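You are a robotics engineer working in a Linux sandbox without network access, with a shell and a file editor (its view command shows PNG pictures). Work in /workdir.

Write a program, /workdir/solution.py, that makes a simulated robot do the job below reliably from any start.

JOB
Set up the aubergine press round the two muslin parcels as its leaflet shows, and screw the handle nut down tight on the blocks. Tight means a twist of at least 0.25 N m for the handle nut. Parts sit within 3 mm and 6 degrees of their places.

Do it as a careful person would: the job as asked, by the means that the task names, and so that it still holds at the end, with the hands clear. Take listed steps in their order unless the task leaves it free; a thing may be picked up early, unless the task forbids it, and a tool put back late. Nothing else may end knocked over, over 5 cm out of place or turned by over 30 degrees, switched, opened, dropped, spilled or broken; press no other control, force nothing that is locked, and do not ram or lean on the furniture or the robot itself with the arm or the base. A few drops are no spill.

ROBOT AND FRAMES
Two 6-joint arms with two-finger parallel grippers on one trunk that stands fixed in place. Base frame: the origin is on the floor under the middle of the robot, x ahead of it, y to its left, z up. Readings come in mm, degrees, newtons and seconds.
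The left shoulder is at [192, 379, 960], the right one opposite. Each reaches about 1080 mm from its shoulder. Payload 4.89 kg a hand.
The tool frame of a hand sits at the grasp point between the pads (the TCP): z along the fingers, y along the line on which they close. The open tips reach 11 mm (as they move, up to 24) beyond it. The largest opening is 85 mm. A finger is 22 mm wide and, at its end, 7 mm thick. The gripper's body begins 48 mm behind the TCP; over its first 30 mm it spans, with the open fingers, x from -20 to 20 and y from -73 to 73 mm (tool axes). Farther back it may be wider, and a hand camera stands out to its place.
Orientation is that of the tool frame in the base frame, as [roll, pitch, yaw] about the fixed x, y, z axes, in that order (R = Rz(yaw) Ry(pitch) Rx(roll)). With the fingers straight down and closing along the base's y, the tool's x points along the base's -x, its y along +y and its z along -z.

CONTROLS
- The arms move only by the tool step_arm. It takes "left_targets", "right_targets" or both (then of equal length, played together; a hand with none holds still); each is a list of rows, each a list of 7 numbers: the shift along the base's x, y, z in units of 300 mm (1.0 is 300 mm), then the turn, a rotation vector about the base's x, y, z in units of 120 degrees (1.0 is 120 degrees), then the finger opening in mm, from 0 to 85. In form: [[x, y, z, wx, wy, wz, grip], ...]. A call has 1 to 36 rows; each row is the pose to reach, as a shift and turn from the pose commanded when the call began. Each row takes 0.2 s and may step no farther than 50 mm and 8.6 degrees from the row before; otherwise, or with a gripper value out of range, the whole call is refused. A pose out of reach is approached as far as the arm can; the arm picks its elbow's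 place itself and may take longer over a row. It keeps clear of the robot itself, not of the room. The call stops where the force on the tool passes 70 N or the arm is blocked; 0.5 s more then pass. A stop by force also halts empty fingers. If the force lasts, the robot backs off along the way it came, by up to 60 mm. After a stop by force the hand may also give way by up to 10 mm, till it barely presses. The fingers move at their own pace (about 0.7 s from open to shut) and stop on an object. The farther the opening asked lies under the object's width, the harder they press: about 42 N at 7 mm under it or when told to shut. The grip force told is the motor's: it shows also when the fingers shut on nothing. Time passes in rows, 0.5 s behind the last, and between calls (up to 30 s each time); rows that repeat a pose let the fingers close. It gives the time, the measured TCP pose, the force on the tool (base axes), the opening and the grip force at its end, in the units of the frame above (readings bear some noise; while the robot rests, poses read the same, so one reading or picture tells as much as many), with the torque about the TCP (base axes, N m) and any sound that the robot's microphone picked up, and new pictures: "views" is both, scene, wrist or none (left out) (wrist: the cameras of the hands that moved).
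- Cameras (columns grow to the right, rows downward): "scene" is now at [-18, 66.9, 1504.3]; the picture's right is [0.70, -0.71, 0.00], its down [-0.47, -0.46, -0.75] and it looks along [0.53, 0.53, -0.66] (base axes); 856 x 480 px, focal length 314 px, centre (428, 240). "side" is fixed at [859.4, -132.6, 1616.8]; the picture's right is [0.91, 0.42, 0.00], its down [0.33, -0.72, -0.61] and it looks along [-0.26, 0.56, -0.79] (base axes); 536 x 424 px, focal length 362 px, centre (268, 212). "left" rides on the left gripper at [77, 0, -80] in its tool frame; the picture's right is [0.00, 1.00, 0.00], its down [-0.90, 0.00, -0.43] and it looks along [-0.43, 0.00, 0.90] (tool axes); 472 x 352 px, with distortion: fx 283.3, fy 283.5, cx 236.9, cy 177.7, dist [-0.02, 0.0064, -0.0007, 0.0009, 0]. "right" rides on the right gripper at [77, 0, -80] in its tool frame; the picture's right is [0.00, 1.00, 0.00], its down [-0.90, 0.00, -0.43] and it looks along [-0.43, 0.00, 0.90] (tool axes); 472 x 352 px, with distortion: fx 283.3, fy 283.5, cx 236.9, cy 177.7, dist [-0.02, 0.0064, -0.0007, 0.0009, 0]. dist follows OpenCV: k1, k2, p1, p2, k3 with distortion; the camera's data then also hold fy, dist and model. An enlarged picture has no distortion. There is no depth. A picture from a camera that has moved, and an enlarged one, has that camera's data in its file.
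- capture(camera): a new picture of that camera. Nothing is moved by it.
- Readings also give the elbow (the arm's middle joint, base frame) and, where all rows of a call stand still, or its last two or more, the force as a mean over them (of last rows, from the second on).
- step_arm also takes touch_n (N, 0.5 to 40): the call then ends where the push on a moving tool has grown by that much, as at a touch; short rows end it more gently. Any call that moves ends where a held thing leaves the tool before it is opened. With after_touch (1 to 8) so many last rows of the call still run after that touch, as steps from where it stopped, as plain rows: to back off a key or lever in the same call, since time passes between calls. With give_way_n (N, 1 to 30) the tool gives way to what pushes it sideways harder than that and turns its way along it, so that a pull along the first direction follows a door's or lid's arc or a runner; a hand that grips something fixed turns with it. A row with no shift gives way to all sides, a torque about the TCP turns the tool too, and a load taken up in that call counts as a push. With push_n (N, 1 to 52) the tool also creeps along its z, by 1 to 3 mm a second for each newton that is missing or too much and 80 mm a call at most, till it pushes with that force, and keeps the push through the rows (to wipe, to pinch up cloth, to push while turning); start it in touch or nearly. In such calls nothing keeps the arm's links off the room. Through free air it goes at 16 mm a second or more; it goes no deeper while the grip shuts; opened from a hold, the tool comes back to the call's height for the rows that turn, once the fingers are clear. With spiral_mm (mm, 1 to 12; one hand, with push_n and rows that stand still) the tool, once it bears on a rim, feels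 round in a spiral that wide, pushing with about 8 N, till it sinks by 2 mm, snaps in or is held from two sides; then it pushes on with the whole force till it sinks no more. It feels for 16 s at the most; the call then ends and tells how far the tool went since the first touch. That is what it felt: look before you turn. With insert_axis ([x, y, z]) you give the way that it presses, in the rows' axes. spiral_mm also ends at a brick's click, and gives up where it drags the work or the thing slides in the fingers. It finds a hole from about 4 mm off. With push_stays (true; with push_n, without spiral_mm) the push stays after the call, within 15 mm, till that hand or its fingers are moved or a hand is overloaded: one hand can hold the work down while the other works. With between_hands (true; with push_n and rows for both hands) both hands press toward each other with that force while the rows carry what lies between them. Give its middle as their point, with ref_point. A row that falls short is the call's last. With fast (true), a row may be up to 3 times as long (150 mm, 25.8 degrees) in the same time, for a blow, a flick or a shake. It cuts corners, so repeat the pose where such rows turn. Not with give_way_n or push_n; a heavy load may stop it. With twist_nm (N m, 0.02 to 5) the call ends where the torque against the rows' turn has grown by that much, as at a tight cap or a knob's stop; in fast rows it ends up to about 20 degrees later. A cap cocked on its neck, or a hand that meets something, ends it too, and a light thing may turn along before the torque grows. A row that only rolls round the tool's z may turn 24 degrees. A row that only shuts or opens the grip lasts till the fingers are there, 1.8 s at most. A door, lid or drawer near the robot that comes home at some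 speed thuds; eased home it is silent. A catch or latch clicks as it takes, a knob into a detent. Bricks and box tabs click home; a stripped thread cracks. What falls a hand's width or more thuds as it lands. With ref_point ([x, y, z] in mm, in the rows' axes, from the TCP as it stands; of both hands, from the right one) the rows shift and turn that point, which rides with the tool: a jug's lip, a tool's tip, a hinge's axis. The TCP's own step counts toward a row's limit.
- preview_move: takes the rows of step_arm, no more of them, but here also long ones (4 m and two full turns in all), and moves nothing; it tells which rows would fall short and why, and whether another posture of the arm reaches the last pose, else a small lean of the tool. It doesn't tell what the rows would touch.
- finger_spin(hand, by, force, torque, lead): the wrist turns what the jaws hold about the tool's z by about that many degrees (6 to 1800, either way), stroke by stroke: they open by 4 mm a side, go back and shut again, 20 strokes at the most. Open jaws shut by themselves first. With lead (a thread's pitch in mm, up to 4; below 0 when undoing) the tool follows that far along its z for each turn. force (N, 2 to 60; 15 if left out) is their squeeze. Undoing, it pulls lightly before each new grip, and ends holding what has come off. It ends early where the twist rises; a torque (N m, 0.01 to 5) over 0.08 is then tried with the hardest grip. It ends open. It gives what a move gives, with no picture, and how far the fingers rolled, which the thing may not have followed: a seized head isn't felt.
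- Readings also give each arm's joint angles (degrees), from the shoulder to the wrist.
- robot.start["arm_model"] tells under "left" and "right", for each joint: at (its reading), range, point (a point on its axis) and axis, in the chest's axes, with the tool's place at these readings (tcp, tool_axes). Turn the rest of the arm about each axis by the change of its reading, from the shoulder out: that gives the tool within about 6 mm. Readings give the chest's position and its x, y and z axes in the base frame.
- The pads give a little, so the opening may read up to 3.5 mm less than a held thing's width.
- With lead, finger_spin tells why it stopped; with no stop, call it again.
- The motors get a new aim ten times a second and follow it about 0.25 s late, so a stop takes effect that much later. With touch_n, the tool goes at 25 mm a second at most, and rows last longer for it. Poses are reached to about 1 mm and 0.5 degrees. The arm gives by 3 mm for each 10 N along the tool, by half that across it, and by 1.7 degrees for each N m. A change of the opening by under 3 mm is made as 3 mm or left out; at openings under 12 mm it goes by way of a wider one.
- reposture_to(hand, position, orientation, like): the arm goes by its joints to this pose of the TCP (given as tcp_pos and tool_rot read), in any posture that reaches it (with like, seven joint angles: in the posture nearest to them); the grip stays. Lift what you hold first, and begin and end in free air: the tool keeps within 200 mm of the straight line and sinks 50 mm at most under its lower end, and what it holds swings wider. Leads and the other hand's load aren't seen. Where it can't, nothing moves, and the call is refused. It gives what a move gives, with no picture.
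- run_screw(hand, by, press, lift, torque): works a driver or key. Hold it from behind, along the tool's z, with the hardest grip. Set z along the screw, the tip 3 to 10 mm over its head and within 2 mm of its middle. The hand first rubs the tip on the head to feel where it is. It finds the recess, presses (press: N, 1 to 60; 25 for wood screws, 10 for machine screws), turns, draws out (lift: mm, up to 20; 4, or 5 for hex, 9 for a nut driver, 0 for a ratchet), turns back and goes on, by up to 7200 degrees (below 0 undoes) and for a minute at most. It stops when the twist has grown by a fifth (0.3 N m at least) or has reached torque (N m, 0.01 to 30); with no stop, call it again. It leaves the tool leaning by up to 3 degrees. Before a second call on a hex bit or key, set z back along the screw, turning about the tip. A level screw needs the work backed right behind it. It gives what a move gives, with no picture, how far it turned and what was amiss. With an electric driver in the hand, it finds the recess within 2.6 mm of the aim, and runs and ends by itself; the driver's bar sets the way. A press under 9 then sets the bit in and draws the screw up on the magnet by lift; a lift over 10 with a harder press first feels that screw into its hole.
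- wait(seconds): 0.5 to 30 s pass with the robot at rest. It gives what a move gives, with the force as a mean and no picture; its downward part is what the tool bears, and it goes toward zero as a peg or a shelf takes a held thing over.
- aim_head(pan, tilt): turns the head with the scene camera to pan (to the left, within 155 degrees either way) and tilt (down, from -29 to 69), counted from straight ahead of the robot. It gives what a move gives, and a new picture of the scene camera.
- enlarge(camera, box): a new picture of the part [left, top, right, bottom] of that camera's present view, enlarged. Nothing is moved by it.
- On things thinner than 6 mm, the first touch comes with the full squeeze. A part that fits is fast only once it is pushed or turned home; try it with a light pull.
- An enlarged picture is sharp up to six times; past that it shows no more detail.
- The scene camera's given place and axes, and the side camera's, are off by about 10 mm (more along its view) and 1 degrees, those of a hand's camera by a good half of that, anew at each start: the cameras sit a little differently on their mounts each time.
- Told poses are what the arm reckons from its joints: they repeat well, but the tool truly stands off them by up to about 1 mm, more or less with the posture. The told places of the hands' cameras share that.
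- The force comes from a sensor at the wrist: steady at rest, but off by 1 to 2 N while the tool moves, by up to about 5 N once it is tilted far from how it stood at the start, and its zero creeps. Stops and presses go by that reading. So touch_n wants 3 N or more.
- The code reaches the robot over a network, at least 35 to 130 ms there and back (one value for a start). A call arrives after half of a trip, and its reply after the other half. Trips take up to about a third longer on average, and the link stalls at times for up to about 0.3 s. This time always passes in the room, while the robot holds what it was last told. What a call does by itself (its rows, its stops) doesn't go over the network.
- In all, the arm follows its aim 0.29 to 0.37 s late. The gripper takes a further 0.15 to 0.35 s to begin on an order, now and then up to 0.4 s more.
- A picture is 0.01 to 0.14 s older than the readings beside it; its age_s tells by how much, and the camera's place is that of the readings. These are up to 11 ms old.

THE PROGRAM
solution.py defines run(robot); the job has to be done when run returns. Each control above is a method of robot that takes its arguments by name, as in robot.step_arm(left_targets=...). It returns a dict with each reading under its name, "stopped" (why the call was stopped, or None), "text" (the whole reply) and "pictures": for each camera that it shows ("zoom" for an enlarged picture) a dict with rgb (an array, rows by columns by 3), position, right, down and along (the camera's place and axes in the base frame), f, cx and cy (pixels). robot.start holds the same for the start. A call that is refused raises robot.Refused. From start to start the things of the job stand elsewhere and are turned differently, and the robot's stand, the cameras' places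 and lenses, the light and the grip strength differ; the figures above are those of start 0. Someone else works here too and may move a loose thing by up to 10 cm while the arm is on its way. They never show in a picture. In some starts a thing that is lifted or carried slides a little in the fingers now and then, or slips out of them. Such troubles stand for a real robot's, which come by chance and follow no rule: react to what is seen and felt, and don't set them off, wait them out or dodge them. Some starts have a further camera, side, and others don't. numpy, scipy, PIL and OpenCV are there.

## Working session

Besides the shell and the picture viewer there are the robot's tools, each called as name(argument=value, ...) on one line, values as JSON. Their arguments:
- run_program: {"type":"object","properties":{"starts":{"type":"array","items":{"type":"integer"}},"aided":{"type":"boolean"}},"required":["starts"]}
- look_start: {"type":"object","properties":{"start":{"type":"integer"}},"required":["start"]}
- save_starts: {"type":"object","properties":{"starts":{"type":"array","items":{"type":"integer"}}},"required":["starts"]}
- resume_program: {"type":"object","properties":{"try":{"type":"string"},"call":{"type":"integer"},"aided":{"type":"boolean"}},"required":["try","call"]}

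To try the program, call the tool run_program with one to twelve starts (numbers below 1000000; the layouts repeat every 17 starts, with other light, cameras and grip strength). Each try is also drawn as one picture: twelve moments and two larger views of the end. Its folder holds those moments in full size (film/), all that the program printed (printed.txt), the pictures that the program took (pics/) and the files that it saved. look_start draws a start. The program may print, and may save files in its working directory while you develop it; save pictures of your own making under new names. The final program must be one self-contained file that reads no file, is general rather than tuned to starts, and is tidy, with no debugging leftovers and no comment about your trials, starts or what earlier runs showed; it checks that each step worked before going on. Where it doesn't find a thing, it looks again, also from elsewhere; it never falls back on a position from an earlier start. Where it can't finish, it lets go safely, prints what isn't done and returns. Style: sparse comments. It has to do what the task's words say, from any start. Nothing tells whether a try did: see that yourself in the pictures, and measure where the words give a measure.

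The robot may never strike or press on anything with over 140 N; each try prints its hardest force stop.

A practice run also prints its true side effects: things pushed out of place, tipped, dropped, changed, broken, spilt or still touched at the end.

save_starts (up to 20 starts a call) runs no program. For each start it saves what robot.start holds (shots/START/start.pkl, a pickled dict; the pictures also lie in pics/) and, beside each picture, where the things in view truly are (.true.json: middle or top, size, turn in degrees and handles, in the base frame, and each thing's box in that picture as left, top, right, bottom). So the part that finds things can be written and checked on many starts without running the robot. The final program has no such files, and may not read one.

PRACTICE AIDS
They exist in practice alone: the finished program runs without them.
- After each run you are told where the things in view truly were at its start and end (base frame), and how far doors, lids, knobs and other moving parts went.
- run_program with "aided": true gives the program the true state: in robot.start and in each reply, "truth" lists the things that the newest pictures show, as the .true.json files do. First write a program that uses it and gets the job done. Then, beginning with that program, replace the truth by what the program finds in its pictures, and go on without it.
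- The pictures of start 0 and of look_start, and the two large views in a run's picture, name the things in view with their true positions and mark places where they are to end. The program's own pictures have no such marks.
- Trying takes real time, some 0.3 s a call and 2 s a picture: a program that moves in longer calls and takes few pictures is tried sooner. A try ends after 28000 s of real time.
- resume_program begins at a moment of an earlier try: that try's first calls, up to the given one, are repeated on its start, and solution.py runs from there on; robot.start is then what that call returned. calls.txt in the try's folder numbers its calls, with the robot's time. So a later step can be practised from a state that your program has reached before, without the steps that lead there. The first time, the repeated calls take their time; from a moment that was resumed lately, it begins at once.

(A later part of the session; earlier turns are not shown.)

```bash
cd /workdir; cat src/c_search.py src/d_arm.py
```

```text
# ---------------------------------------------------------------- finding things

def ground(centre, half, step, z):
    axis = np.arange(-half, half + step / 2, step)
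    x, y = np.meshgrid(axis + centre[0], axis + centre[1])
    return np.dstack([x, y, np.full_like(x, z)])


def overlay(image, points, weights, step):
    """For each cell of a grid, the weighted sum of the image at the points round it."""
    cells = np.round(points[:, :2] / step).astype(int)
    half = abs(cells).max()
    kernel = np.zeros((2 * half + 1, 2 * half + 1), np.float32)
    np.add.at(kernel, (cells[:, 1] + half, cells[:, 0] + half), weights)
    return cv2.filter2D(image.astype(np.float32), -1, kernel, borderType=cv2.BORDER_CONSTANT)


def edge_field(views, grid, step):
    """The direction of the pictures' edges on a level grid, as complex numbers of twice their angle."""
    total, count = 0, 0
    for view in views:
        tone = sample(view.tone, view.project(grid)[0])
        square = ((cv2.Sobel(tone, -1, 0, 1) - 1j * cv2.Sobel(tone, -1, 1, 0)) ** 2).sum(-1) / (8 * step) ** 2
        framed = view.frames(grid)
        total, count = total + framed * square / (abs(square) + 2), count + framed
    return gaussian_filter(total / np.maximum(count, 1), 0.7)


def from_above(shape, rest):
    """The edges and the top face that a shape shows from straight above."""
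    eye = 3000 * UP
    edges = moved_edges(rest, shape.edges)
    edges = edges[facing(edges, eye)[0] & ~shape.hides(apply(inv(rest), edges[:, :3]), apply(inv(rest), eye))]
    heights = np.arange(0.5, min(Body(shape, rest).heights[1], 110), 2.0)
    cells = np.stack([ground((0, 0), 90, 3, z).reshape(-1, 3) for z in heights], 1)
    inside = Body(shape, rest).distance(cells.reshape(-1, 3)).reshape(cells.shape[:2]) < -0.2
    tops = np.c_[cells[:, 0, :2], (inside * heights).max(1)]
    return edges, tops[inside.any(1)]


def search(shape, views, centre, half, floor=TRAY, rest=np.eye(4), count=4, step=1.5):
    """The likeliest poses of a shape that rests on a level floor, by its outline and colour."""
    edges, face = from_above(shape, rest)
    levels = np.round(edges[:, 2] / 6)
    fields = {k: edge_field(views, ground(centre, half, step, floor + edges[levels == k, 2].mean()), step)
              for k in np.unique(levels) if (levels == k).mean() > 0.08}
    grid = ground(centre, half, step, floor + np.median(face[:, 2]))
    colour = sum(v.matches(grid, shape.tint) for v in views) / np.maximum(sum(v.frames(grid) for v in views), 1)
    yaws = np.arange(0, shape.period, min(9.0, 240 / shape.radius))
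    scores = []
    for yaw in yaws:
        turned = moved_edges(turn(z=yaw), edges)
        along = (turned[:, 3] + 1j * turned[:, 4]) ** 2 / len(edges)
        lines = sum(overlay(part(field), turned[levels == k], part(along[levels == k]), step)
                    for k, field in fields.items() for part in (np.real, np.imag))
        scores.append(lines * overlay(colour, apply(turn(z=yaw), face), 1 / len(face), step))
    best, which = np.max(scores, 0), np.argmax(scores, 0)
    peaks = np.argwhere((best == maximum_filter(best, 9)) & (best > 0.06))
    peaks = sorted(map(tuple, peaks), key=lambda cell: -best[cell])[:count]
    return [Body(shape, at(*grid[cell][:2], floor, yaws[which[cell]]) @ rest) for cell in peaks]


def tumble(shape, views, centre, half, others):
    """The likeliest poses of a shape that lies anyhow, by a random search that narrows down."""
    random = np.random.default_rng(0)
    grid = np.stack([ground(centre, half, 5, z) for z in np.arange(TABLE, TABLE + 150, 5)], 2)
    cells = grid.reshape(-1, 3)
    free = np.min([body.distance(cells) for body in others], axis=0) > -3
    shown = [view.shows(cells, others) for view in views]
    tinted = sum(seen * view.matches(grid.reshape(len(grid), -1, 3), shape.tint).ravel() for view, seen in zip(views, shown))
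    free &= sum(view.frames(cells) for view in views) > 1
    tinted = free * (tinted / np.maximum(sum(shown), 2)) ** 2 + 1e-9
    edges = shape.edges[::len(shape.edges) // 250 + 1]

    def cell(points):
        index = np.round((points - cells[0]) / 5).astype(int)
        return np.ravel_multi_index(np.moveaxis(index[..., [1, 0, 2]], -1, 0), grid.shape[:3], mode="clip")

    def placed(poses, points):
        return points @ poses[:, :3, :3].transpose(0, 2, 1) + poses[:, None, :3, 3]

    def colour(poses):
        inside = placed(poses, shape.core)
        return np.sqrt(tinted[cell(inside)]).mean(1) * free[cell(inside)].mean(1) ** 3 * (inside[..., 2].min(1) > TABLE - 2)

    def outlines(poses, fields):
        points, ends, hits, total = placed(poses, edges[:, :3]), placed(poses, edges[:, :3] + edges[:, 3:6]), 0, 0
        for view, seen, field in zip(views, shown, fields):
            sight = placed(inv(poses), view.pose[None, :3, 3]) - edges[:, :3]
            a, b = (sight * edges[:, 6:9]).sum(-1) > 0, (sight * edges[:, 9:12]).sum(-1) > 0
            visible = np.where(edges[:, 12] > 0, a != b, a | b) & seen[cell(points)]
            pixels = view.project(points)[0]
            along = np.exp(-2j * np.angle((view.project(ends)[0] - pixels) @ (1, 1j)))
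            hits, total = hits + (visible * (sample(field, pixels) @ (1, 1j) * along).real).sum(1), total + visible.sum(1)
        return hits / (total + 0.3 * total.mean() + 1)

    def about_middle(places, turns):
        poses = np.tile(np.eye(4), (len(places), 1, 1))
        poses[:, :3, :3], poses[:, :3, 3] = turns.as_matrix(), places + shape.middle - turns.apply(shape.middle)
        return poses

    def best(poses, merits, count):
        """The best poses, but not too many from any one place."""
        order, taken = np.argsort(-merits), Counter()
        places = map(tuple, placed(poses[order], shape.middle[None])[:, 0, :2] // 40)
        return poses[list(islice((k for k, place in zip(order, places) if taken.update([place]) or taken[place] <= count / 8), count))]

    places = cells[random.choice(len(cells), 150000, p=tinted / tinted.sum())] - shape.middle
    poses = about_middle(places, Rotation.from_quat(random.normal(size=(len(places), 4))))
    poses = best(poses, np.concatenate([colour(part) for part in np.split(poses, 10)]), 12000)
    for count, brood, step in ((600, 1, 4), (400, 15, 4), (250, 20, 3), (150, 30, 2.5), (80, 40, 2), (40, 60, 1.4), (24, 80, 1)):
        fields = [gaussian_filter(view.lines, step * view.f / norm(view.pose[:3, 3] - np.r_[centre[:2], TABLE]) * 0.7) for view in views]
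        fields = [np.dstack([field.real, field.imag]).astype(np.float32) for field in fields]
        steps = random.normal(size=(len(poses), brood, 6)) * step * (np.arange(brood) > 0)[:, None]
        steps = steps.reshape(-1, 6)
        tries = np.repeat(poses, brood, 0) @ about_middle(0.7 * steps[:, :3], Rotation.from_rotvec(0.025 * steps[:, 3:]))
        merits = np.concatenate([colour(part) * outlines(part, fields) for part in np.array_split(tries, 6)]).reshape(-1, brood)
        poses = best(tries[np.arange(len(poses)) * brood + merits.argmax(1)], merits.max(1), count)
    return [Body(shape, pose) for pose in poses]


def likeness(body, views, others=()):
    """From 0 to 1: how well a body's edges and colour agree with the views."""
    place = shift(*body.middle[:2], body.heights[0])
    face = apply(place, from_above(body.shape, inv(place) @ body.pose)[1])
    shown = [face[view.shows(face, others)] for view in views]
    colour = sum(view.matches(points, body.shape.tint).sum() for view, points in zip(views, shown) if len(points))
    return colour / max(sum(map(len, shown)), 1) * support(body, views, others)


def bare_table(points, views, bodies=()):
    """For each point, how many views show bare table there and how many something else."""
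    shown = np.array([v.shows(points, bodies) for v in views])
    plain = np.array([norm(v.chroma(points) - v.cast, axis=1) < 20 for v in views])
    return (shown & plain).sum(0), (shown & ~plain).sum(0)


def settle(body, views, others=()):
    """Puts a body down on the table or on a tray, whichever lies round it."""
    low = body.heights[0]
    grid = ground(body.middle, body.shape.radius + 8, 3, low + 1).reshape(-1, 3)
    table, tray = bare_table(grid[abs(body.distance(grid) - 5) < 2.5], views, [body, *others])
    body.pose = raised(body.pose, (TABLE if table.sum() > 0.8 * tray.sum() else TRAY) - low)


def colours(view, points):
    """Hue, saturation and value at the points' places in the view; all zero outside it."""
    pixels, _ = view.project(points)
    hsv = cv2.cvtColor(sample(view.rgb, pixels).reshape(-1, 1, 3) / 255, cv2.COLOR_RGB2HSV)
    inside = ((pixels >= 0) & (pixels <= view.size - 1)).all(-1)
    hue, saturation, value = np.moveaxis(hsv.reshape(points.shape) * inside[..., None], -1, 0)
    return wrap(hue), saturation, value


def is_red(view, points):
    hue, saturation, _ = colours(view, points)
    return (abs(hue + 5) < 15) & (saturation > 0.22)


def spot_pan(view, centre, half):
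    """The middle of the best red disc of the pan's size, or None."""
    step = max(1.5, half / 250)
    grid = ground(centre, half, step, TABLE + PLATFORM)
    radius = norm(ground((0, 0), 110, step, 0), axis=2)
    disc, ring = radius < 86, (radius > 88) & (radius < 110)
    kernel = (disc / disc.sum() - ring / ring.sum()).astype(np.float32)
    score = cv2.filter2D(is_red(view, grid).astype(np.float32), -1, kernel, borderType=cv2.BORDER_CONSTANT)
    return grid.reshape(-1, 3)[score.argmax(), :2] if score.max() > 0.5 else None


def spot_outline(view, image, rim, pan, ahead):
    """The pose, about so far ahead of the pan, at which the image is brighter inside a rim than outside it."""
    best, found = 0.45, None
    for yaw in heading(pan) - 90 + np.arange(-42, 43, 2):
        places = apply(at(*pan, TABLE, yaw), ground((0, ahead), 180, 5, 0).reshape(-1, 3))
        inner, outer = (sample(image, view.project(places[:, None] + apply(turn(z=yaw), rim(margin)))[0])
                        for margin in (-8, 8))
        score = np.tanh(4 * np.log(inner / outer)).mean(1)
        if score.max() > best:
            best, found = score.max(), at(*places[score.argmax()], yaw)
    return found


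def spot_leaflet(view, pan):
    """The leaflet is a pale sheet that leans back behind the pan."""
    def rim(margin):
        points = [(x, -margin) for x in np.linspace(-195, 195, 14)]
        points += [(side * (210 + margin), s) for side in (-1, 1) for s in np.linspace(20, 280, 7)]
        return [(x, 0.5 * s, 0.866 * s) for x, s in points]
    return spot_outline(view, view.rgb[..., 0] + 5, rim, pan, 260)


def spot_table(view, pan):
    """The table is bluer than what lies before it and beside it."""
    def rim(margin):
        points = [(x, -FRONT - 5 - 3 * margin, 0) for x in np.linspace(-600, 600, 20)]
        return points + [(side * (HALF_WIDTH + 2 * margin), y, 0) for side in (-1, 1) for y in range(-150, 300, 50)]
    return spot_outline(view, (view.rgb[..., 2] + 5) / (view.rgb[..., 0] + 5), rim, pan, 0)


def sight_pan(view, near):
    """The pan as a camera that may sit askew has it, but for eighths of a turn; None if it isn't there."""
    centre = spot_pan(view, near, 190)
    if centre is None:
        return None
    tries = [pan for z in (-12, -6, 0, 6, 12) for pan in search(PAN, [view], centre, 120, TABLE + z, count=1)]
    for pan in tries:
        fit(pan, [view], np.diag([5, 5, 8, 1, 1, 2]), windows=(2, 1.5, 1, 0.8))
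    pan = max(tries, key=lambda p: support(p, [view]), default=None)
    return pan if pan and support(pan, [view]) > 0.72 else None


def turn_to_spout(sightings):
    """Turns the sighted pans by eighths to the yaw that has red at the spout's place and a rib across."""
    first = heading(sightings[0][1].pose[:, 0])
    merit = np.zeros(8)
    for view, pan in sightings:
        pan.pose = pan.pose @ turn(z=45 * round(wrap(first - heading(pan.pose[:, 0])) / 45))
        for k in range(8):
            turned = Body(PAN, pan.pose @ turn(z=45 * k))
            merit[k] += is_red(view, apply(turned.pose, box(-6, 6, -99, -92, 22, 23))).mean() + 8 * support(turned, [view])
    for _, pan in sightings:
        pan.pose = pan.pose @ turn(z=45 * merit.argmax())


def solve_mount(sightings):
    """The hand camera's mount and the pan's pose from several sightings; None if they disagree."""
    turn_to_spout(sightings)
    terms = []
    for view, pan in sightings:
        fit(pan, [view], np.diag([2, 2, 2, 0.5, 0.5, 1]), windows=(1, 0.8))
        spread = inv(normal_equations(view, pan, (), 0.8)[0]) + np.diag([0.25, 0.25, 0.25, 0.08, 0.08, 0.08]) ** 2
        terms.append((view.told, inv(view.pose) @ pan.pose, np.linalg.cholesky(inv(spread)).T))

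    def errors(x):
        pose = inv(at(x[6], x[7], TABLE, x[8]))
        return np.concatenate([w @ untwist(pose @ told @ twist(x[:6]) @ seen) for told, seen, w in terms]
                              + [x[:6] / [6, 6, 6, 0.6, 0.6, 0.6]])

    x = np.r_[np.zeros(6), pan.pose[:2, 3], heading(pan.pose[:, 0])]
    x = least_squares(errors, least_squares(errors, x).x, loss="cauchy", f_scale=2).x
    if abs(errors(x)).max() > 8:
        return None
    return twist(x[:6]), at(x[6], x[7], TABLE, x[8])


def table_colour(sightings):
    ring = np.vstack([prism(arc(radius), 0, 0) for radius in (100, 110, 120)])
    return np.median(np.vstack([v.chroma(apply(p.pose, ring))[v.shows(apply(p.pose, ring), [p])]
                                for v, p in sightings]), axis=0)


# ---------------------------------------------------------------- arms

UPPER_ARM, FOREARM, WRIST_SIDE, WRIST_LINK, HAND_LENGTH = 425.0, 392.0, 134.0, 100.0, 242.0
Posture = namedtuple("Posture", "swing bend roll wrist forearm")


def spin_and_tilt(pose):
    """Splits a tool's orientation into a spin about the vertical and a tilt from it."""
    axis = np.cross(-UP, pose[:3, 2])
    tilt = axis / max(norm(axis), 1e-9) * np.degrees(np.arctan2(norm(axis), -pose[2, 2]))
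    return heading((turn(*-tilt) @ pose @ DOWN)[:, 0]), tilt


class Arm:
    def __init__(self, robot, name):
        self.robot, self.name = robot, name
        self.side = 1 if name == "left" else -1
        self.shoulder = np.add(robot.start["chest position"], robot.start["arm_model"][name]["point"][0])
        self.mount, self.cast, self.calibrated = np.eye(4), (-12, 10), False
        self.load, self.slid, self.offset, self.blocked = None, 0.0, np.zeros(3), []
        self.read(robot.start)
        self.opening = min(85.0, self.width)

    def read(self, reply):
        self.pose = shift(*(self.offset + reply[self.name + "_tcp_pos"]))
        self.pose[:3, :3] = Rotation.from_euler("xyz", reply[self.name + "_tool_rot"], degrees=True).as_matrix()
        self.force = np.array(reply[self.name + "_force"])
        self.torque = np.array(reply[self.name + "_torque"])
        self.width = reply[self.name + "_gripper_width"]
        self.squeeze = reply[self.name + "_gripper_force"]
        self.stopped = reply["stopped"]

    def posture(self, pose, bend=20.0):
        """The elbow-up posture for a tool pose, or None if it is out of reach."""
        along = pose[:3, 2]
        wrist = pose[:3, 3] - HAND_LENGTH * along
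        out = wrist - self.shoulder
        if norm(out[:2]) < 330:
            return None
        swing = np.radians(heading(out)) + self.side * np.arcsin(WRIST_SIDE / norm(out[:2]))
        ahead, beside = np.array([np.cos(swing), np.sin(swing), 0]), np.array([-np.sin(swing), np.cos(swing), 0])
        link = np.cross(along, beside)
        link /= norm(link)
        span = np.hypot((out - WRIST_LINK * link) @ ahead, (out - WRIST_LINK * link)[2])
        cosine = (span ** 2 - UPPER_ARM ** 2 - FOREARM ** 2) / (2 * UPPER_ARM * FOREARM)
        roll = np.degrees(np.arctan2(np.cross(pose[:3, 0], link) @ along, -link @ pose[:3, 0]))
        if not -0.85 < cosine < np.cos(np.radians(bend)) or abs(roll) > 185 - bend:
            return None
        joint = wrist - WRIST_LINK * link
        return Posture(np.degrees(swing), np.degrees(np.arccos(cosine)), roll,
                       wrist, joint + self.side * 127 * beside)

    def between(self, a, b, length=45.0, angle=8.0):
        """Poses from a to b, turning the way that the wrist's range allows."""
        (spin_a, tilt_a), (spin_b, tilt_b) = spin_and_tilt(a), spin_and_tilt(b)
        spin = wrap(spin_b - spin_a)
        ends = [self.posture(pose, 5.0) for pose in (a, b)]
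        if all(ends):
            rough = ends[1].swing - ends[1].roll - ends[0].swing + ends[0].roll
            spin = rough + wrap(spin - rough)
        count = max(1, int(np.ceil(max(norm((b - a)[:3, 3]) / length, (abs(spin) + norm(tilt_b - tilt_a)) / angle))))
        return [shift(*(a[:3, 3] + t * (b - a)[:3, 3])) @ turn(*(tilt_a + t * (tilt_b - tilt_a)))
                @ turn(z=spin_a + t * spin) @ DOWN for t in np.arange(1, count + 1) / count]

    def play(self, poses, opening=None, **options):
        """Runs through the poses, a row each, until the end or a stop."""
        self.opening = self.opening if opening is None else float(np.clip(opening, 0, 85))
        poses = list(poses)
        while poses:
            rows = []
            for pose in poses[:36]:
                rotation = Rotation.from_matrix(pose[:3, :3] @ self.pose[:3, :3].T).as_rotvec(degrees=True)
                if rows and norm(rotation) > 170:
                    break
                rows.append([*(pose - self.pose)[:3, 3] / 300, *rotation / 120, self.opening])
            del poses[:len(rows)]
            self.read(self.robot.step_arm(**{self.name + "_targets": rows}, **options))
            if self.stopped:
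                return False
        return True

    def move(self, *targets, opening=None, length=45.0, rest=1, **options):
        poses = [self.pose]
        for target in targets:
            poses += self.between(poses[-1], target, length)
        return self.play(poses[1:] + poses[-1:] * rest, opening, **options)

    def lower(self, target, straight, slow=5.0, touch=6.0, way=UP):
        """Goes to the target, in a straight line from that height and slowly at the end; stops at a touch."""
        height = min(straight, self.pose[2, 3] - target[2, 3])
        above, near = (shift(*way * h) @ target for h in (height, min(slow, height)))
        self.play(self.between(self.pose, above, 5.0, 2.0) + [above] + self.between(above, near, 5.0)
                  + self.between(near, target, 1.8) + [target], touch_n=touch)

    def feel_in(self):
        """Searches in a spiral for the seat of what the hand holds."""
        rows = [[0] * 6 + [self.opening]] * 2
        self.read(self.robot.step_arm(**{self.name + "_targets": rows}, push_n=8, spiral_mm=3, insert_axis=[0, 0, -1]))

    def rise(self, height):
        self.move(raised(self.pose, min(height, 15)), raised(self.pose, height), length=18)

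    def roll(self, angle, step=22.5, **options):
        """Turns the tool about its own axis; clockwise is positive for a hand that points down."""
        count = int(np.ceil(abs(angle) / step))
        rows = [[0, 0, 0, *self.pose[:3, 2] * angle * (k + 1) / count / 120, self.opening] for k in range(count)]
        self.read(self.robot.step_arm(**{self.name + "_targets": rows}, **options))
        return not self.stopped

    def grip(self, opening):
        self.play([self.pose] * 3, opening)

    @property
    def held(self):
        return Body(self.load.shape, self.pose @ self.load.pose)

    @property
    def gripping(self):
        return self.squeeze > 5 and self.width > self.opening + 2

    def look(self, points=None):
        """A view from the hand's camera, enlarged to fit the points."""
        if points is None:
            picture = self.robot.capture(camera=self.name)["pictures"][self.name]
        else:
            local = apply(inv(self.pose @ CAMERA @ self.mount), points)
            pixels = local[:, :2] / np.maximum(local[:, 2:], 1) * HAND_FOCAL + HAND_PICTURE / 2
            low, high = np.clip(pixels.min(0) - 12, 0, HAND_PICTURE), np.clip(pixels.max(0) + 12, 0, HAND_PICTURE)
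            half = HAND_PICTURE / 2 * np.clip(((high - low) / HAND_PICTURE).max(), 0.22, 0.98)
            middle = np.clip((low + high) / 2, half, HAND_PICTURE - half)
            picture = self.robot.enlarge(camera=self.name, box=np.r_[middle - half, middle + half].tolist())["pictures"]["zoom"]
        view = View(picture, self.mount, self.width, self.cast)
        self.offset += (view.tool - self.pose)[:3, 3]
        self.pose = view.tool
        return view

    def clearance(self, pose, obstacles, opening=None, limit=30.0):
        """The free space round the hand and the wrist; negative where they would hit or fall short."""
        posture = self.posture(pose, 12.0)
        if posture is None:
            return -100.0
        hand = Body(gripper(round(self.opening if opening is None else opening)), pose)
        joints = np.array([posture.wrist, posture.forearm, (posture.wrist + posture.forearm) / 2])
        gaps = [limit, apply(pose, hand.shape.corners)[:, 2].min() + 3 - TABLE, joints[:, 2].min() - 70 - TABLE]
        for body in obstacles:
            gaps += [hand.gap(body, limit), body.distance(joints).min() - 70]
        return min(gaps)

    def viewpoints(self, target, distance, obstacles, aim=(0, 0)):
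        """All free tool poses that have the target at that distance, aim degrees off the picture's middle."""
        poses = []
        for yaw, pitch in product(range(0, 360, 20), (-40, -25, -10, 5, 20, 35)):
            attitude = turn(z=yaw) @ turn(y=pitch) @ DOWN
            sight = apply(attitude @ CAMERA @ turn(*aim), (0, 0, distance))
            pose = shift(*(target - sight)) @ attitude
            high = apply(pose, gripper(85).corners)[:, 2].min() > TABLE + 135
            if high and self.posture(pose, 28.0) and self.clearance(pose, obstacles, 85) >= 25:
                poses.append(pose)
        return [pose for pose in poses if all(norm((pose - spot)[:3, 3]) > 90 for spot in self.blocked)]

    def route(self, target, obstacles):
        """Waypoints of a free way to the target: straight, or up, across and down, or else by a random search."""
        def room(pose, sags=(0, 16)):
            gap = self.clearance(pose, obstacles, limit=16.0)
            for sag in sags if self.load else ():
                load = Body(self.load.shape, raised(pose @ self.load.pose, -sag))
                gap = min([gap, load.heights[0] - TABLE - 20] + [load.gap(body, 16.0) for body in obstacles])
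            return gap

        def needed(pose):
            return min([15.0] + [slack + 0.1 * norm((pose - end)[:3, 3]) for end, slack in ends])

        def free(*stops):
            return all(room(p) >= needed(p) for a, b in zip(stops, stops[1:]) for p in self.between(a, b, 15.0, 6.0))

        if room(target, (0,)) < -1:
            raise Trouble(f"the {self.name} arm has no room at its goal")
        ends = [(end, room(end) - 3) for end in (self.pose, target)]
        top = max(self.pose[2, 3], target[2, 3])
        for height in (None, top, top + 35, top + 70, top + 110, top + 160):
            way = [] if height is None else [raised(p, height - p[2, 3]) for p in (self.pose, target)]
            if free(self.pose, *way, target):
                return [*way, target]
        trees, random = ([[self.pose]], [[target]]), np.random.default_rng(0)
        for k in range(600):
            own, other = trees[k % 2], trees[1 - k % 2]
            way = own[random.integers(len(own))]
            turning = self.between(way[-1], other[0][0])
            pose = (turning[random.integers(len(turning))] if random.random() < 0.5 else way[-1]).copy()
            pose[:3, 3] = way[-1][:3, 3] + random.uniform((-90, -80, 0), (60, 80, 70)) * random.choice((0.4, 1))
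            if free(way[-1], pose):
                own.append([*way, pose])
                rest = min(other, key=lambda w: norm((w[-1] - pose)[:3, 3]))
                if free(pose, rest[-1]):
                    way = (own[-1] + rest[::-1])[::1 - 2 * (k % 2)]
                    for i in range(len(way) - 2, 0, -1):
                        if free(way[i - 1], way[i + 1]):
                            del way[i]
                    return way[1:]
        raise Trouble(f"the {self.name} arm has no free way")

    def travel(self, target, obstacles, opening=None):
        self.move(*self.route(target, obstacles), opening=opening, rest=2)
        if self.stopped or norm((self.pose - target)[:3, 3]) > 6:
            self.blocked.append(target)
            raise Trouble(f"the {self.name} arm didn't arrive ({self.stopped})")
```

```bash
cd /workdir; cat src/e_grasps.py; sed -n 1,300p src/f_job.py
```

```text
# ---------------------------------------------------------------- parts and grasps

Grasp = namedtuple("Grasp", "pose width cost")
Plan = namedtuple("Plan", "cost arm body start grasp opening goal")
Step = namedtuple("Step", "shape places")
Entry = namedtuple("Entry", "outward hover straight drop sag")
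Part = namedtuple("Part", "count sure entry grasps rests flips")


def pinches(tips, yaw, tilt, width, cost=0.0):
    """Both ways round to have the fingertips at a point of a part, closing along its y turned by yaw."""
    pose = shift(*tips) @ turn(z=yaw) @ turn(y=tilt) @ DOWN @ shift(z=-tip_reach(width))
    return [Grasp(pose @ turn(z=roll), width, cost + abs(tilt) / 10) for roll in (0, 180)]


def grasps_for(shape):
    """A positive tilt leans the hand toward the x that goes with the closing direction."""
    grasps = []
    for side in (-1, 1):
        if shape is STAVE:
            for tilt in (0, 10, 20, 30, 38)[side < 0:]:
                slant = side * np.radians(tilt)
                grasps += pinches((-17 * np.tan(slant), 0, 76.5 + 6 * np.sin(abs(slant))), 0, side * tilt, 12)
                grasps += pinches((-13 * np.tan(slant), 0, 84), 0, side * tilt, 12, 3)
            for height, tilt in product((72, 50), (45, 60)):
                grasps += pinches((-3 * side, 0, height), 0, side * tilt, 12, 3)
            for tilt in (0, 15)[side < 0:]:
                grasps += pinches((0, -side * tilt / 5, 76), 90, side * tilt, 32, 4)
            for height, tilt in product((76, 62, 45), (30, 40, 50, 60)):
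                back = 11 * np.cos(np.radians(tilt)) - 5
                grasps += pinches((0, side * back, height), 90, side * tilt, 32, 4 + abs(height - 62) / 20)
        elif shape is PARCEL:
            for offset, tilt in ((19, 12), (18, 20), (16, 30)):
                grasps += pinches((side * offset, 25, 25), 0, side * tilt, 34.5)
                grasps += pinches((side * (offset + 1), 25, 37), 0, side * tilt, 34.5, 3)
            for tilt in (35, 45, 55):
                grasps += pinches((0, 21 if side < 0 else 8.6 + 11 * np.cos(np.radians(tilt)), 19), 90, side * tilt, 81.3, 9)
        elif shape is HOOP:
            for yaw in range(0, 180, 15):
                grasps += pinches(apply(turn(z=yaw), (0, side * 59, 11)), yaw, 0, 16)
            for yaw, tilt in product(range(0, 180, 30), (-40, -20, 20, 40)):
                grasps += pinches(apply(turn(z=yaw), (0, side * 59, 9 + abs(tilt) / 10)), yaw, tilt, 17, 3)
        elif shape is BOARD:
            for tilt in (0, 7, 14)[side < 0:]:
                grasps += pinches((0, 24.6, 22.5 + tilt / 10), 90, side * tilt, 12.4, tilt / 5)
            for tilt in (0, 15, 30):
                grasps += pinches((side * 17, 24.6, 13 + tilt / 6), 0, side * tilt, 12, 5)
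        elif shape is BLOCK:
            for tilt in (0, 10, -10, 20, -20):
                grasps += pinches((side * 4, 0, 14), 0, tilt, 72)
            for tilt in (35, 45, 55):
                grasps += pinches((side, 0, 13), 0, side * tilt, 72)
            for tilt in (0, 12, 24, -12, 45):
                grasps += pinches((0, side * 21, 14), 90, side * tilt, 20, 1.0)
        elif shape is PAN:
            for yaw in range(0, 180, 20):
                grasps += pinches(apply(turn(z=yaw), (-7 * side, 0, 127)), yaw, side * 45, 12)
        else:
            for tilt in (0, 8, 20)[side < 0:]:
                grasps += pinches((0, 0, 13 + tilt / 5), 0, side * tilt, 29.5, tilt / 4)
    return grasps


def part(shape, count, sure, entry, falls=(), flip=None):
    """What the job needs to know of a kind of part: falls turn it onto its other sides, flip onto itself."""
    centred = shift(*-shape.middle)
    rests = [raised(fall @ centred, -Body(shape, fall @ centred).heights[0]) for fall in falls]
    flips = [] if flip is None else [inv(centred) @ flip @ centred]
    return shape, Part(count, sure, Entry(*entry), grasps_for(shape), [np.eye(4), *rests], [np.eye(4), *flips])


KIT = dict([part(PARCEL, 2, 0.42, (25, 46, 36, 0, 6)),
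            part(STAVE, 8, 0.3, (12, 52, 44, 0, 9), (turn(x=90), turn(y=90)), turn(y=180)),
            part(HOOP, 1, 0.36, (0, 58, 54, 5, 3)),
            part(BOARD, 2, 0.3, (8, 50, 44, 0, 5)),
            part(BLOCK, 2, 0.45, (8, 34, 28, 0, 2.4), (turn(y=90),), turn(y=180)),
            part(NUT, 1, 0.22, (0, 44, 38, 0, 6)),
            part(PAN, 1, 1, (0, 0, 0, 0, 0))])
ROUND = (HOOP, NUT)
NUT_START, NUT_SEAT = 134.6, 123.5
HUB_GRASP = min(KIT[NUT].grasps, key=lambda grasp: grasp.cost)
RELEASE = 5.5


def leaflet_steps():
    """Each step's shape with its equally good places in the pan's frame."""
    def turns(pose, step):
        return [pose @ turn(z=yaw) for yaw in range(0, 360, step)]
    steps = [Step(PARCEL, [turn(z=yaw) @ shift(0, 1.6, PLATFORM)]) for yaw in (0, 180)]
    steps += [Step(STAVE, turns(turn(z=yaw) @ at(SLOT_RADIUS, 0, SLOT_FLOOR, 90), 180)) for yaw in range(0, 360, 45)]
    steps += [Step(HOOP, turns(shift(z=96.5), 15))]
    steps += [Step(BOARD, [at(0, 0, 77.5, yaw)]) for yaw in (0, 180)]
    steps += [Step(BLOCK, turns(shift(x, 0, 99.5), 180)) for x in (-SEAT_OFFSET, SEAT_OFFSET)]
    return steps + [Step(NUT, turns(shift(z=NUT_START), 15))]


STEPS = leaflet_steps()


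def misfit(body, goals):
    """How far a body's middle is off the nearest of the goals, and by what angle."""
    errors = [(body.middle - apply(goal, body.shape.middle), norm(untwist(inv(goal) @ body.pose)[3:])) for goal in goals]
    offset, angle = min(errors, key=lambda error: error[1])
    return offset, lean(body.pose) if body.shape in ROUND else angle


def disorder(body, goals):
    """Over 1 where a part sits too far off its place, or nearly so."""
    offset, angle = misfit(body, goals)
    return max(norm(offset[:2]) / 2.6, abs(offset[2]) / 3, angle / 5)


def strain(arm, pose, rise):
    """A cost for a pose near the arm's limits; infinite if it, or the pose above it, is out of reach."""
    low = pose[2, 2] < -0.45 and arm.posture(pose, 16.0)
    high = low and arm.posture(raised(pose, rise), 16.0)
    if not high:
        return np.inf
    return max(0, 40 - min(low.bend, high.bend)) / 8 + max(0, abs(low.roll) - 110) / 40


def strains(arms, shape, poses):
    """The cost of holding a part at each pose, by each arm, with each grasp."""
    return np.array([[[strain(arm, pose @ grasp.pose, 60) + grasp.cost / 2 for grasp in KIT[shape].grasps]
                      for arm in arms] for pose in poses])


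def twins(body):
    return [body.pose @ flip for flip in KIT[body.shape].flips]


def patch(pose):
    """A name for the place of a tool's fingertips."""
    return tuple(apply(pose, (0, 0, 20)) // 25)


def best_plan(arms, body, goals, obstacles, shunned):
    """The cheapest way for one arm to take a part and set it at one of the goals, or None."""
    starts, grasps, best = twins(body), KIT[body.shape].grasps, None

    @lru_cache(maxsize=None)
    def taking(start, arm, grasp):
        for play in (16, 12, 7, 4):
            opening = min(85, grasps[grasp].width + play)
            room = arm.clearance(starts[start] @ grasps[grasp].pose, obstacles, opening, 6.0)
            if room > min(2, play - 3.5):
                return room + play, opening
        return -np.inf, None

    costs = strains(arms, body.shape, starts)[:, None] + strains(arms, body.shape, goals)
    for index in np.argsort(costs, axis=None):
        start, goal, arm, k = np.unravel_index(index, costs.shape)
        cost, arm, grasp = costs.flat[index], arms[arm], grasps[k]
        if cost >= (best.cost if best else np.inf):
            break
        room, opening = taking(start, arm, k)
        cost += (22 - room) / 4 + shunned[arm, id(grasp)] + shunned[patch(starts[start] @ grasp.pose)]
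        if cost < (best.cost if best else np.inf):
            room = arm.clearance(goals[goal] @ grasp.pose, obstacles, min(85, grasp.width + RELEASE - 1), 6.0)
            if room >= 0 and (best is None or cost + (6 - room) / 4 < best.cost):
                best = Plan(cost + (6 - room) / 4, arm, body, starts[start], grasp, opening, goals[goal])
    return best


def relay_plan(arms, body, stops, goals, obstacles, shunned):
    """A plan that stands a part at one of the stops so that it can go on to a goal from there, or None."""
    if not stops:
        return None
    costs = strains(arms, body.shape, stops)
    there, onward = (strains(arms, body.shape, poses).min(0) + costs for poses in (twins(body), goals))
    costs = there.min((1, 2)) + onward.min((1, 2))
    found = []
    for k in np.argsort(costs)[:80]:
        if costs[k] >= min([cost for cost, _ in found], default=np.inf) - 1:
            break
        first = best_plan(arms, body, [stops[k]], obstacles, shunned)
        second = first and best_plan(arms, Body(body.shape, stops[k]), goals, obstacles, Counter())
        if second:
            found.append((first.cost + second.cost, first))
    return min(found, key=lambda option: option[0])[1] if found else None


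# ---------------------------------------------------------------- the bench

class Bench:
    """Knows where things are, and looks for them."""

    def __init__(self, robot):
        self.robot = robot
        self.arms = [Arm(robot, name) for name in HANDS]
        self.pan = self.frame = None
        self.fixtures, self.loose, self.built = [], [], {}
        self.views, self.homes, self.refuted, self.vain_searches = [], [], [], 0

    def things(self, *without):
        return [body for body in (self.pan, *self.loose, *self.built.values()) if body and body not in without]

    def obstacles(self, *without):
        return self.things(*without) + self.fixtures

    def missing(self, shape):
        return KIT[shape].count - sum(body.shape is shape for body in self.things())

    def in_press(self, body):
        return body.heights[0] > TRAY + 3 and norm((body.middle - self.pan.middle)[:2]) < 90

    @property
    def ready(self):
        return [arm for arm in self.arms if arm.calibrated]

    def park(self, arm):
        """Draws an arm back toward its shoulder, as far from the pan as the room allows."""
        places = [shift(*arm.shoulder[:2]) @ turn(z=bearing) @ shift(470, 0, 1080) @ DOWN for bearing in range(-25, 26, 5)]
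        places = [place for place in places if arm.clearance(place, self.fixtures, 85) > 25] or places
        pan = np.zeros(3) if self.pan is None else self.pan.middle
        place = max(places, key=lambda p: arm.side * np.cross(pan - arm.shoulder, p[:3, 3] - arm.shoulder)[2])
        if norm((place - arm.pose)[:3, 3]) > 60:
            arm.travel(place, self.obstacles())

    def employ(self, arm):
        for other in self.arms:
            if other is not arm:
                self.park(other)

    def head_views(self):
        yield View(self.robot.start["pictures"]["scene"])
        for arm in self.arms:
            self.park(arm)
        for pan in (0, 40, -40):
            yield View(self.robot.aim_head(pan=pan, tilt=40)["pictures"]["scene"])
        if "side" in self.robot.start["pictures"]:
            yield View(self.robot.capture(camera="side")["pictures"]["side"])

    def find_press(self, first=0):
        for view in islice(self.head_views(), first, None):
            centre = spot_pan(view, (750, 0), 750)
            table = None if centre is None else spot_table(view, centre)
            if table is not None:
                leaflet = spot_leaflet(view, centre)
                self.pan, self.frame = Body(PAN, at(*centre, TABLE)), table
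                self.fixtures = [Body(ROOM, table), Body(LEAFLET, table @ shift(y=200) if leaflet is None else leaflet)]
                return
        raise Trouble("the pan on its table isn't in sight")

    def calibrate(self, arm):
        """Finds the hand camera's mount and the pan from six views of it."""
        poses = []
        for distance, *aim in ((250, 0, 0), (330, 10, 22), (330, 10, -22), (250, 0, 0), (380, -14, 0), (300, 14, 0)):
            options = arm.viewpoints(self.pan.pose[:3, 3] + 25 * UP, distance, self.obstacles(), aim)
            options = [p for p in options if (p @ CAMERA)[2, 2] < -0.72]
            if options:
                poses.append(max(options, key=lambda p: -0.01 * lean(p) + min(
                    [2.0] + [norm(p[:3, :3] - q[:3, :3]) for q in poses])))
        if len(poses) < 5:
            return
        self.employ(arm)
        sightings = []
        for pose in 3 * sorted(poses, key=lambda p: arm.posture(p).roll):
            arm.travel(pose, self.obstacles(), opening=85)
            view = arm.look(apply(self.pan.pose, prism(arc(115), 0, 30)))
            pan = sight_pan(view, self.pan.pose[:2, 3])
            if pan is None:
                centre = spot_pan(arm.look(), self.pan.pose[:2, 3], 250)
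                self.pan.pose = self.pan.pose if centre is None else at(*centre, TABLE)
                continue
            self.pan.pose = at(*pan.pose[:2, 3], TABLE)
            sightings = [*sightings, (view, pan)][-len(poses):]
            result = solve_mount(sightings) if len(sightings) == len(poses) else None
            if result is not None:
                (arm.mount, self.pan.pose), arm.cast, arm.calibrated = result, table_colour(sightings), True
                log("cal", arm.name, untwist(arm.mount), self.pan)
                return

    def views_of(self, spot, points=None):
        """Three views of a spot on the table from different sides, enlarged to the points if there are any."""
        target, views = np.r_[spot[:2], TABLE + 50], []
        arm = min(self.ready, key=lambda a: norm(a.shoulder - target))
        self.employ(arm)
        options = arm.viewpoints(target, 400, self.obstacles(), (8, 0)) or arm.viewpoints(target, 520, self.obstacles(), (8, 0))
        outward = np.sign(apply(inv(self.frame), target)[0]) or 1
        for x, y in ((-95, -160), (105, -90), (5, 80))[:len(options)]:
            eye, now = target + self.frame[:3, :3] @ (outward * x, y, 0), arm.posture(arm.pose, 5)
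            costs = [norm((p @ CAMERA)[:2, 3] - eye[:2]) + 0.4 * abs(arm.posture(p).roll - (now.roll if now else 0))
                     for p in options]
            arm.travel(options.pop(np.argmin(costs)), self.obstacles(), opening=85)
            views.append(arm.look(points))
        if points is None:
            self.views = (self.views + views)[-9:]
        return views

    def on_table(self, body, views):
        x, y, _ = apply(inv(self.frame), body.middle)
        showing = sum(view.shows(body.middle[None], self.fixtures)[0] for view in views)
        return abs(x) < HALF_WIDTH and y > -FRONT - 15 and showing > 1 and min(map(body.gap, self.fixtures)) > -10

    def resting(self, views, spot, shapes, fallen):
        """Candidates for the missing parts of these shapes that rest level round a spot."""
        for shape in filter(self.missing, shapes):
            for rest in KIT[shape].rests[:None if fallen else 1]:
                for body in search(shape, views, spot, 280, rest=rest, count=KIT[shape].count + 3):
                    if self.on_table(body, views):
                        fit(body, views, on_level(body, height=3), windows=(3, 2, 1.5))
                        merit = likeness(body, views) / KIT[shape].sure
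                        settle(body, views, self.things())
                        yield merit, body

    def slanted(self, views, spot, half):
        """Candidates for the missing parts that lie anyhow round a spot."""
        for shape in filter(self.missing, KIT):
            for body in tumble(shape, views, spot, half, self.obstacles()):
                fit(body, views, anyhow(body), self.things(), (3, 2, 1.5))
                if self.on_table(body, views) and (body.heights[0] < TRAY + 15 or min(map(body.gap, self.things())) < 5):
                    yield likeness(body, views, self.things()) / max(KIT[shape].sure, 0.36), body

    def examine(self, body):
        """Measures a candidate from close by, at whatever slant it lies; None if it isn't there."""
        views, others = self.views_of(body.middle, body.middle + prism(arc(body.shape.radius + 12), 0, 0)), self.things()
        if len(views) < 2:
            return None
        tries = [Body(body.shape, body.pose), *tumble(body.shape, views, body.middle, 80, self.obstacles())]
        sure, seen = best_fit([other for other in tries if norm(other.middle - body.middle) < 45], views, anyhow, others)
        held, level = best_fit([Body(body.shape, body.pose)], views, lambda b: on_level(b, height=1), others)
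        log("examine", body, held, seen, sure, likeness(seen, views, others), view=views[0], bodies=[seen])
        seen = level if held > sure - 0.04 else seen
        sure = np.median([support(seen, [view], others) for view in views])
        return seen if sure > 0.6 and likeness(seen, views, others) > KIT[body.shape].sure else None

    def adopt(self, candidates, checked=False):
        """Takes the best candidates for loose parts; if checked, only after a close look."""
        misses = 0
        for merit, body in sorted(candidates, key=lambda candidate: -candidate[0]):
            doubted = sum(norm(body.middle - spot) < 30 for spot in self.refuted) > 1
            if merit > 1 and self.missing(body.shape) and body.overlap(self.things()) < 0.15 and not doubted:
                seen = self.examine(body) if checked else body
                if seen is not None and seen.overlap(self.things()) < 0.15:
                    self.loose.append(seen)
                    log("found", seen, merit)
                else:
                    self.refuted.append(body.middle)
                    misses += 1
                    if misses == 2:
                        return

    def survey(self):
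        for x, shapes in ((-265, (STAVE, HOOP)), (265, (PARCEL, BOARD, BLOCK, NUT))):
            spot = apply(self.frame, (x, 25, 0))
            views = self.views_of(spot)
            for fallen in (False, True) if views else ():
                self.adopt(self.resting(views, spot, shapes, fallen))
        self.homes = [Body(body.shape, body.pose) for body in self.loose if body.shape is not STAVE and lean(body.pose) < 5]

    def look_round(self, spot):
        """Looks afresh at everything round a spot."""
        views = self.views_of(spot)
        if not views:
            return
        if norm((self.pan.middle - spot)[:2]) < 180:
            self.find_pan(views)
            self.review()
        for body in [body for body in self.loose if not self.in_press(body)]:
            showing = [v for v in views if v.frames(apply(body.pose, body.shape.corners)).all()]
            if len(showing) > 1 and support(body, showing, self.things(body)) < 0.4:
                self.loose.remove(body)
                log("gone", body)
        self.adopt(self.resting(views, spot, KIT, True), checked=True)
        self.adopt(self.slanted(views, spot, 210), checked=True)

    def seek(self, near):
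        """Searches the table, from near a spot outward, until no part is missing."""
        spots = apply(self.frame, [(-265, 25, 0), (265, 25, 0), (0, -40, 0), (-330, 200, 0), (330, 200, 0),
                                   (-450, -40, 0), (450, -40, 0)])
        for spot in sorted(spots, key=lambda spot: norm((spot - near)[:2])):
            if any(map(self.missing, KIT)) and self.vain_searches < 2:
                self.look_round(spot)
        self.vain_searches += any(map(self.missing, KIT))

    def find_pan(self, views):
        def merit(pan):
            built = [Body(b.shape, pan.pose @ inv(self.pan.pose) @ b.pose) for b in self.built.values()]
            fit(pan, views, on_level(pan), built, (3, 2, 1.5, 1))
            spout = np.mean([is_red(v, apply(pan.pose, box(-6, 6, -99, -92, 22, 23))) for v in views])
            return support(pan, views, built) + 0.1 * spout
        guesses = [self.pan, *search(PAN, views, self.pan.middle, 150, TABLE, count=2)]
        pans = [Body(PAN, guess.pose @ turn(z=yaw)) for guess in guesses for yaw in range(0, 360, 45)]
        best, pan = max(((merit(pan), pan) for pan in pans), key=lambda option: option[0])
        log("find_pan", pan, best, view=views[0], bodies=[pan])
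        if best > 0.45:
            self.move_press(pan.pose)

    def move_press(self, pose):
        for body in list(filter(self.in_press, self.things(self.pan))):
            body.pose = pose @ inv(self.pan.pose) @ body.pose
        self.pan.pose = pose

    def measure_pan(self, views, held=()):
        """Measures the pan's place anew; False if too little of it shows there."""
        pan, others = Body(PAN, self.pan.pose), [*filter(self.in_press, self.things(self.pan)), *held]
        fit(pan, views, on_level(pan, 2, 1), others, (2, 1.5, 1, 0.8))
        log("pan", untwist(inv(self.pan.pose) @ pan.pose)[[0, 1, 5]], support(pan, views, others), view=views[0], bodies=[pan] + others)
        if support(pan, views, others) < 0.45:
            return False
        self.move_press(pan.pose)
        return True

    def check_press(self, view, held=()):
        """Makes sure of the press's place; where little of the pan shows, the parts in it vouch for it."""
        if not self.measure_pan([view], held):
            if sum(support(body, [view], [*self.things(body), *held]) > 0.6 for body in self.built.values()) < 2:
                raise Lost(self.pan)

    def places(self, k):
        return [self.pan.pose @ place for place in STEPS[k].places]

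    def sight_in_press(self, shape, views):
        """Forgets the parts of a shape in the press, and gives those that the views show there.

        While a part is missing it may hide others, so those already set are kept.
        """
        doubted = self.loose if any(map(self.missing, KIT)) else self.things()
        known = [body for body in doubted if body.shape is shape and self.in_press(body)]
        self.built = {k: body for k, body in self.built.items() if body not in known}
        self.loose = [body for body in self.loose if body not in known]
        places = [self.places(k)[0] for k, step in enumerate(STEPS) if step.shape is shape]
        tries = [Body(shape, pose) for pose in places + [body.pose for body in known]]
        tries += search(shape, views, self.pan.middle, 110, places[0][2, 3], count=KIT[shape].count + 1)
        ranked, found = [], []
        for body in tries:
            others = self.things() + [other for other in known if other.gap(body) > -1]
            fit(body, views, on_level(body, height=1, tilt=1), others, (3, 2, 1.5, 1))
            ranked.append((support(body, views, others), body))
        for merit, body in sorted(ranked, key=lambda option: -option[0]):
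            if all(body.gap(other) > -1 for other in found + self.things() if other.shape is shape):
                log("  in press", body, merit, *misfit(body, [min((p for k, s in enumerate(STEPS) if s.shape is shape for p in self.places(k)), key=lambda p: norm(p - body.pose))]), "*" * int(merit > 0.63))
                found += [body] if merit > 0.63 else []
        return found[:self.missing(shape)]

    def review(self):
        """Works out afresh which of the topmost parts sit in their places; those that sit wrong count as loose."""
        views = self.views_of(self.pan.middle, apply(self.pan.pose, prism(arc(95), 0, 150)))
        first = min(k for k in range(len(STEPS) + 1) if k not in self.built)
        if len(views) < 2 or first == len(STEPS):
            return
        self.measure_pan(views)
        shape, found = STEPS[first].shape, self.sight_in_press(STEPS[first].shape, views)
        if first and not found:
            shape, found = STEPS[first - 1].shape, self.sight_in_press(STEPS[first - 1].shape, views)
        self.loose += found
        for body, k in product(found, [k for k, step in enumerate(STEPS) if step.shape is shape]):
            error = disorder(body, self.places(k))
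            if error < 1 or error < 1.5 and not best_plan(self.ready, body, self.places(k), self.obstacles(body), Counter()):
                self.loose.remove(body)
                self.built[k] = body
        log("review", len(self.built), len(self.loose), view=views[0], bodies=found)
        self.adopt(self.slanted(views, self.pan.middle, 120), checked=True)

    def stops(self, shape):
        """Poses in which a part can stand for a while: on the bare table near the pan, or where one of its kind stood."""
        reach = norm((shape.corners - shape.middle)[:, :2], axis=1).max() + 12
        patch, spots = np.vstack([prism(arc(r, 10), TABLE, TABLE) for r in (reach / 2, reach)]), []
        grid = ground(self.pan.middle, 240, 20, TABLE + 10).reshape(-1, 3)
        room = np.min([body.distance(grid) for body in self.obstacles()], axis=0)
        for spot in sorted(grid[room > reach + 15, :2], key=lambda p: norm(p - self.pan.middle[:2]) + 0.3 * norm(p)):
            table, other = bare_table(patch + np.r_[spot, 0], self.views, self.things())
            if (table > 0).all() and other.sum() < 0.08 * table.sum() and all(norm(spot - s) > 45 for s in spots):
                spots.append(spot)
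        places = [(*spot, TABLE) for spot in spots[:10]]
        places += [(*home.middle[:2], home.heights[0]) for home in self.homes if home.shape is shape]
        poses = [at(*place, yaw) @ shift(*-shape.middle[:2]) for place in places for yaw in range(0, 360, 30)]
        return [pose for pose in poses if min(map(Body(shape, pose).gap, self.obstacles())) > 4]


# ---------------------------------------------------------------- the job

TWIST_AIM, TWIST_ENOUGH = 0.39, 0.3


class Job(Bench):
    def __init__(self, robot):
        super().__init__(robot)
        self.surveyed = self.tight = False
```

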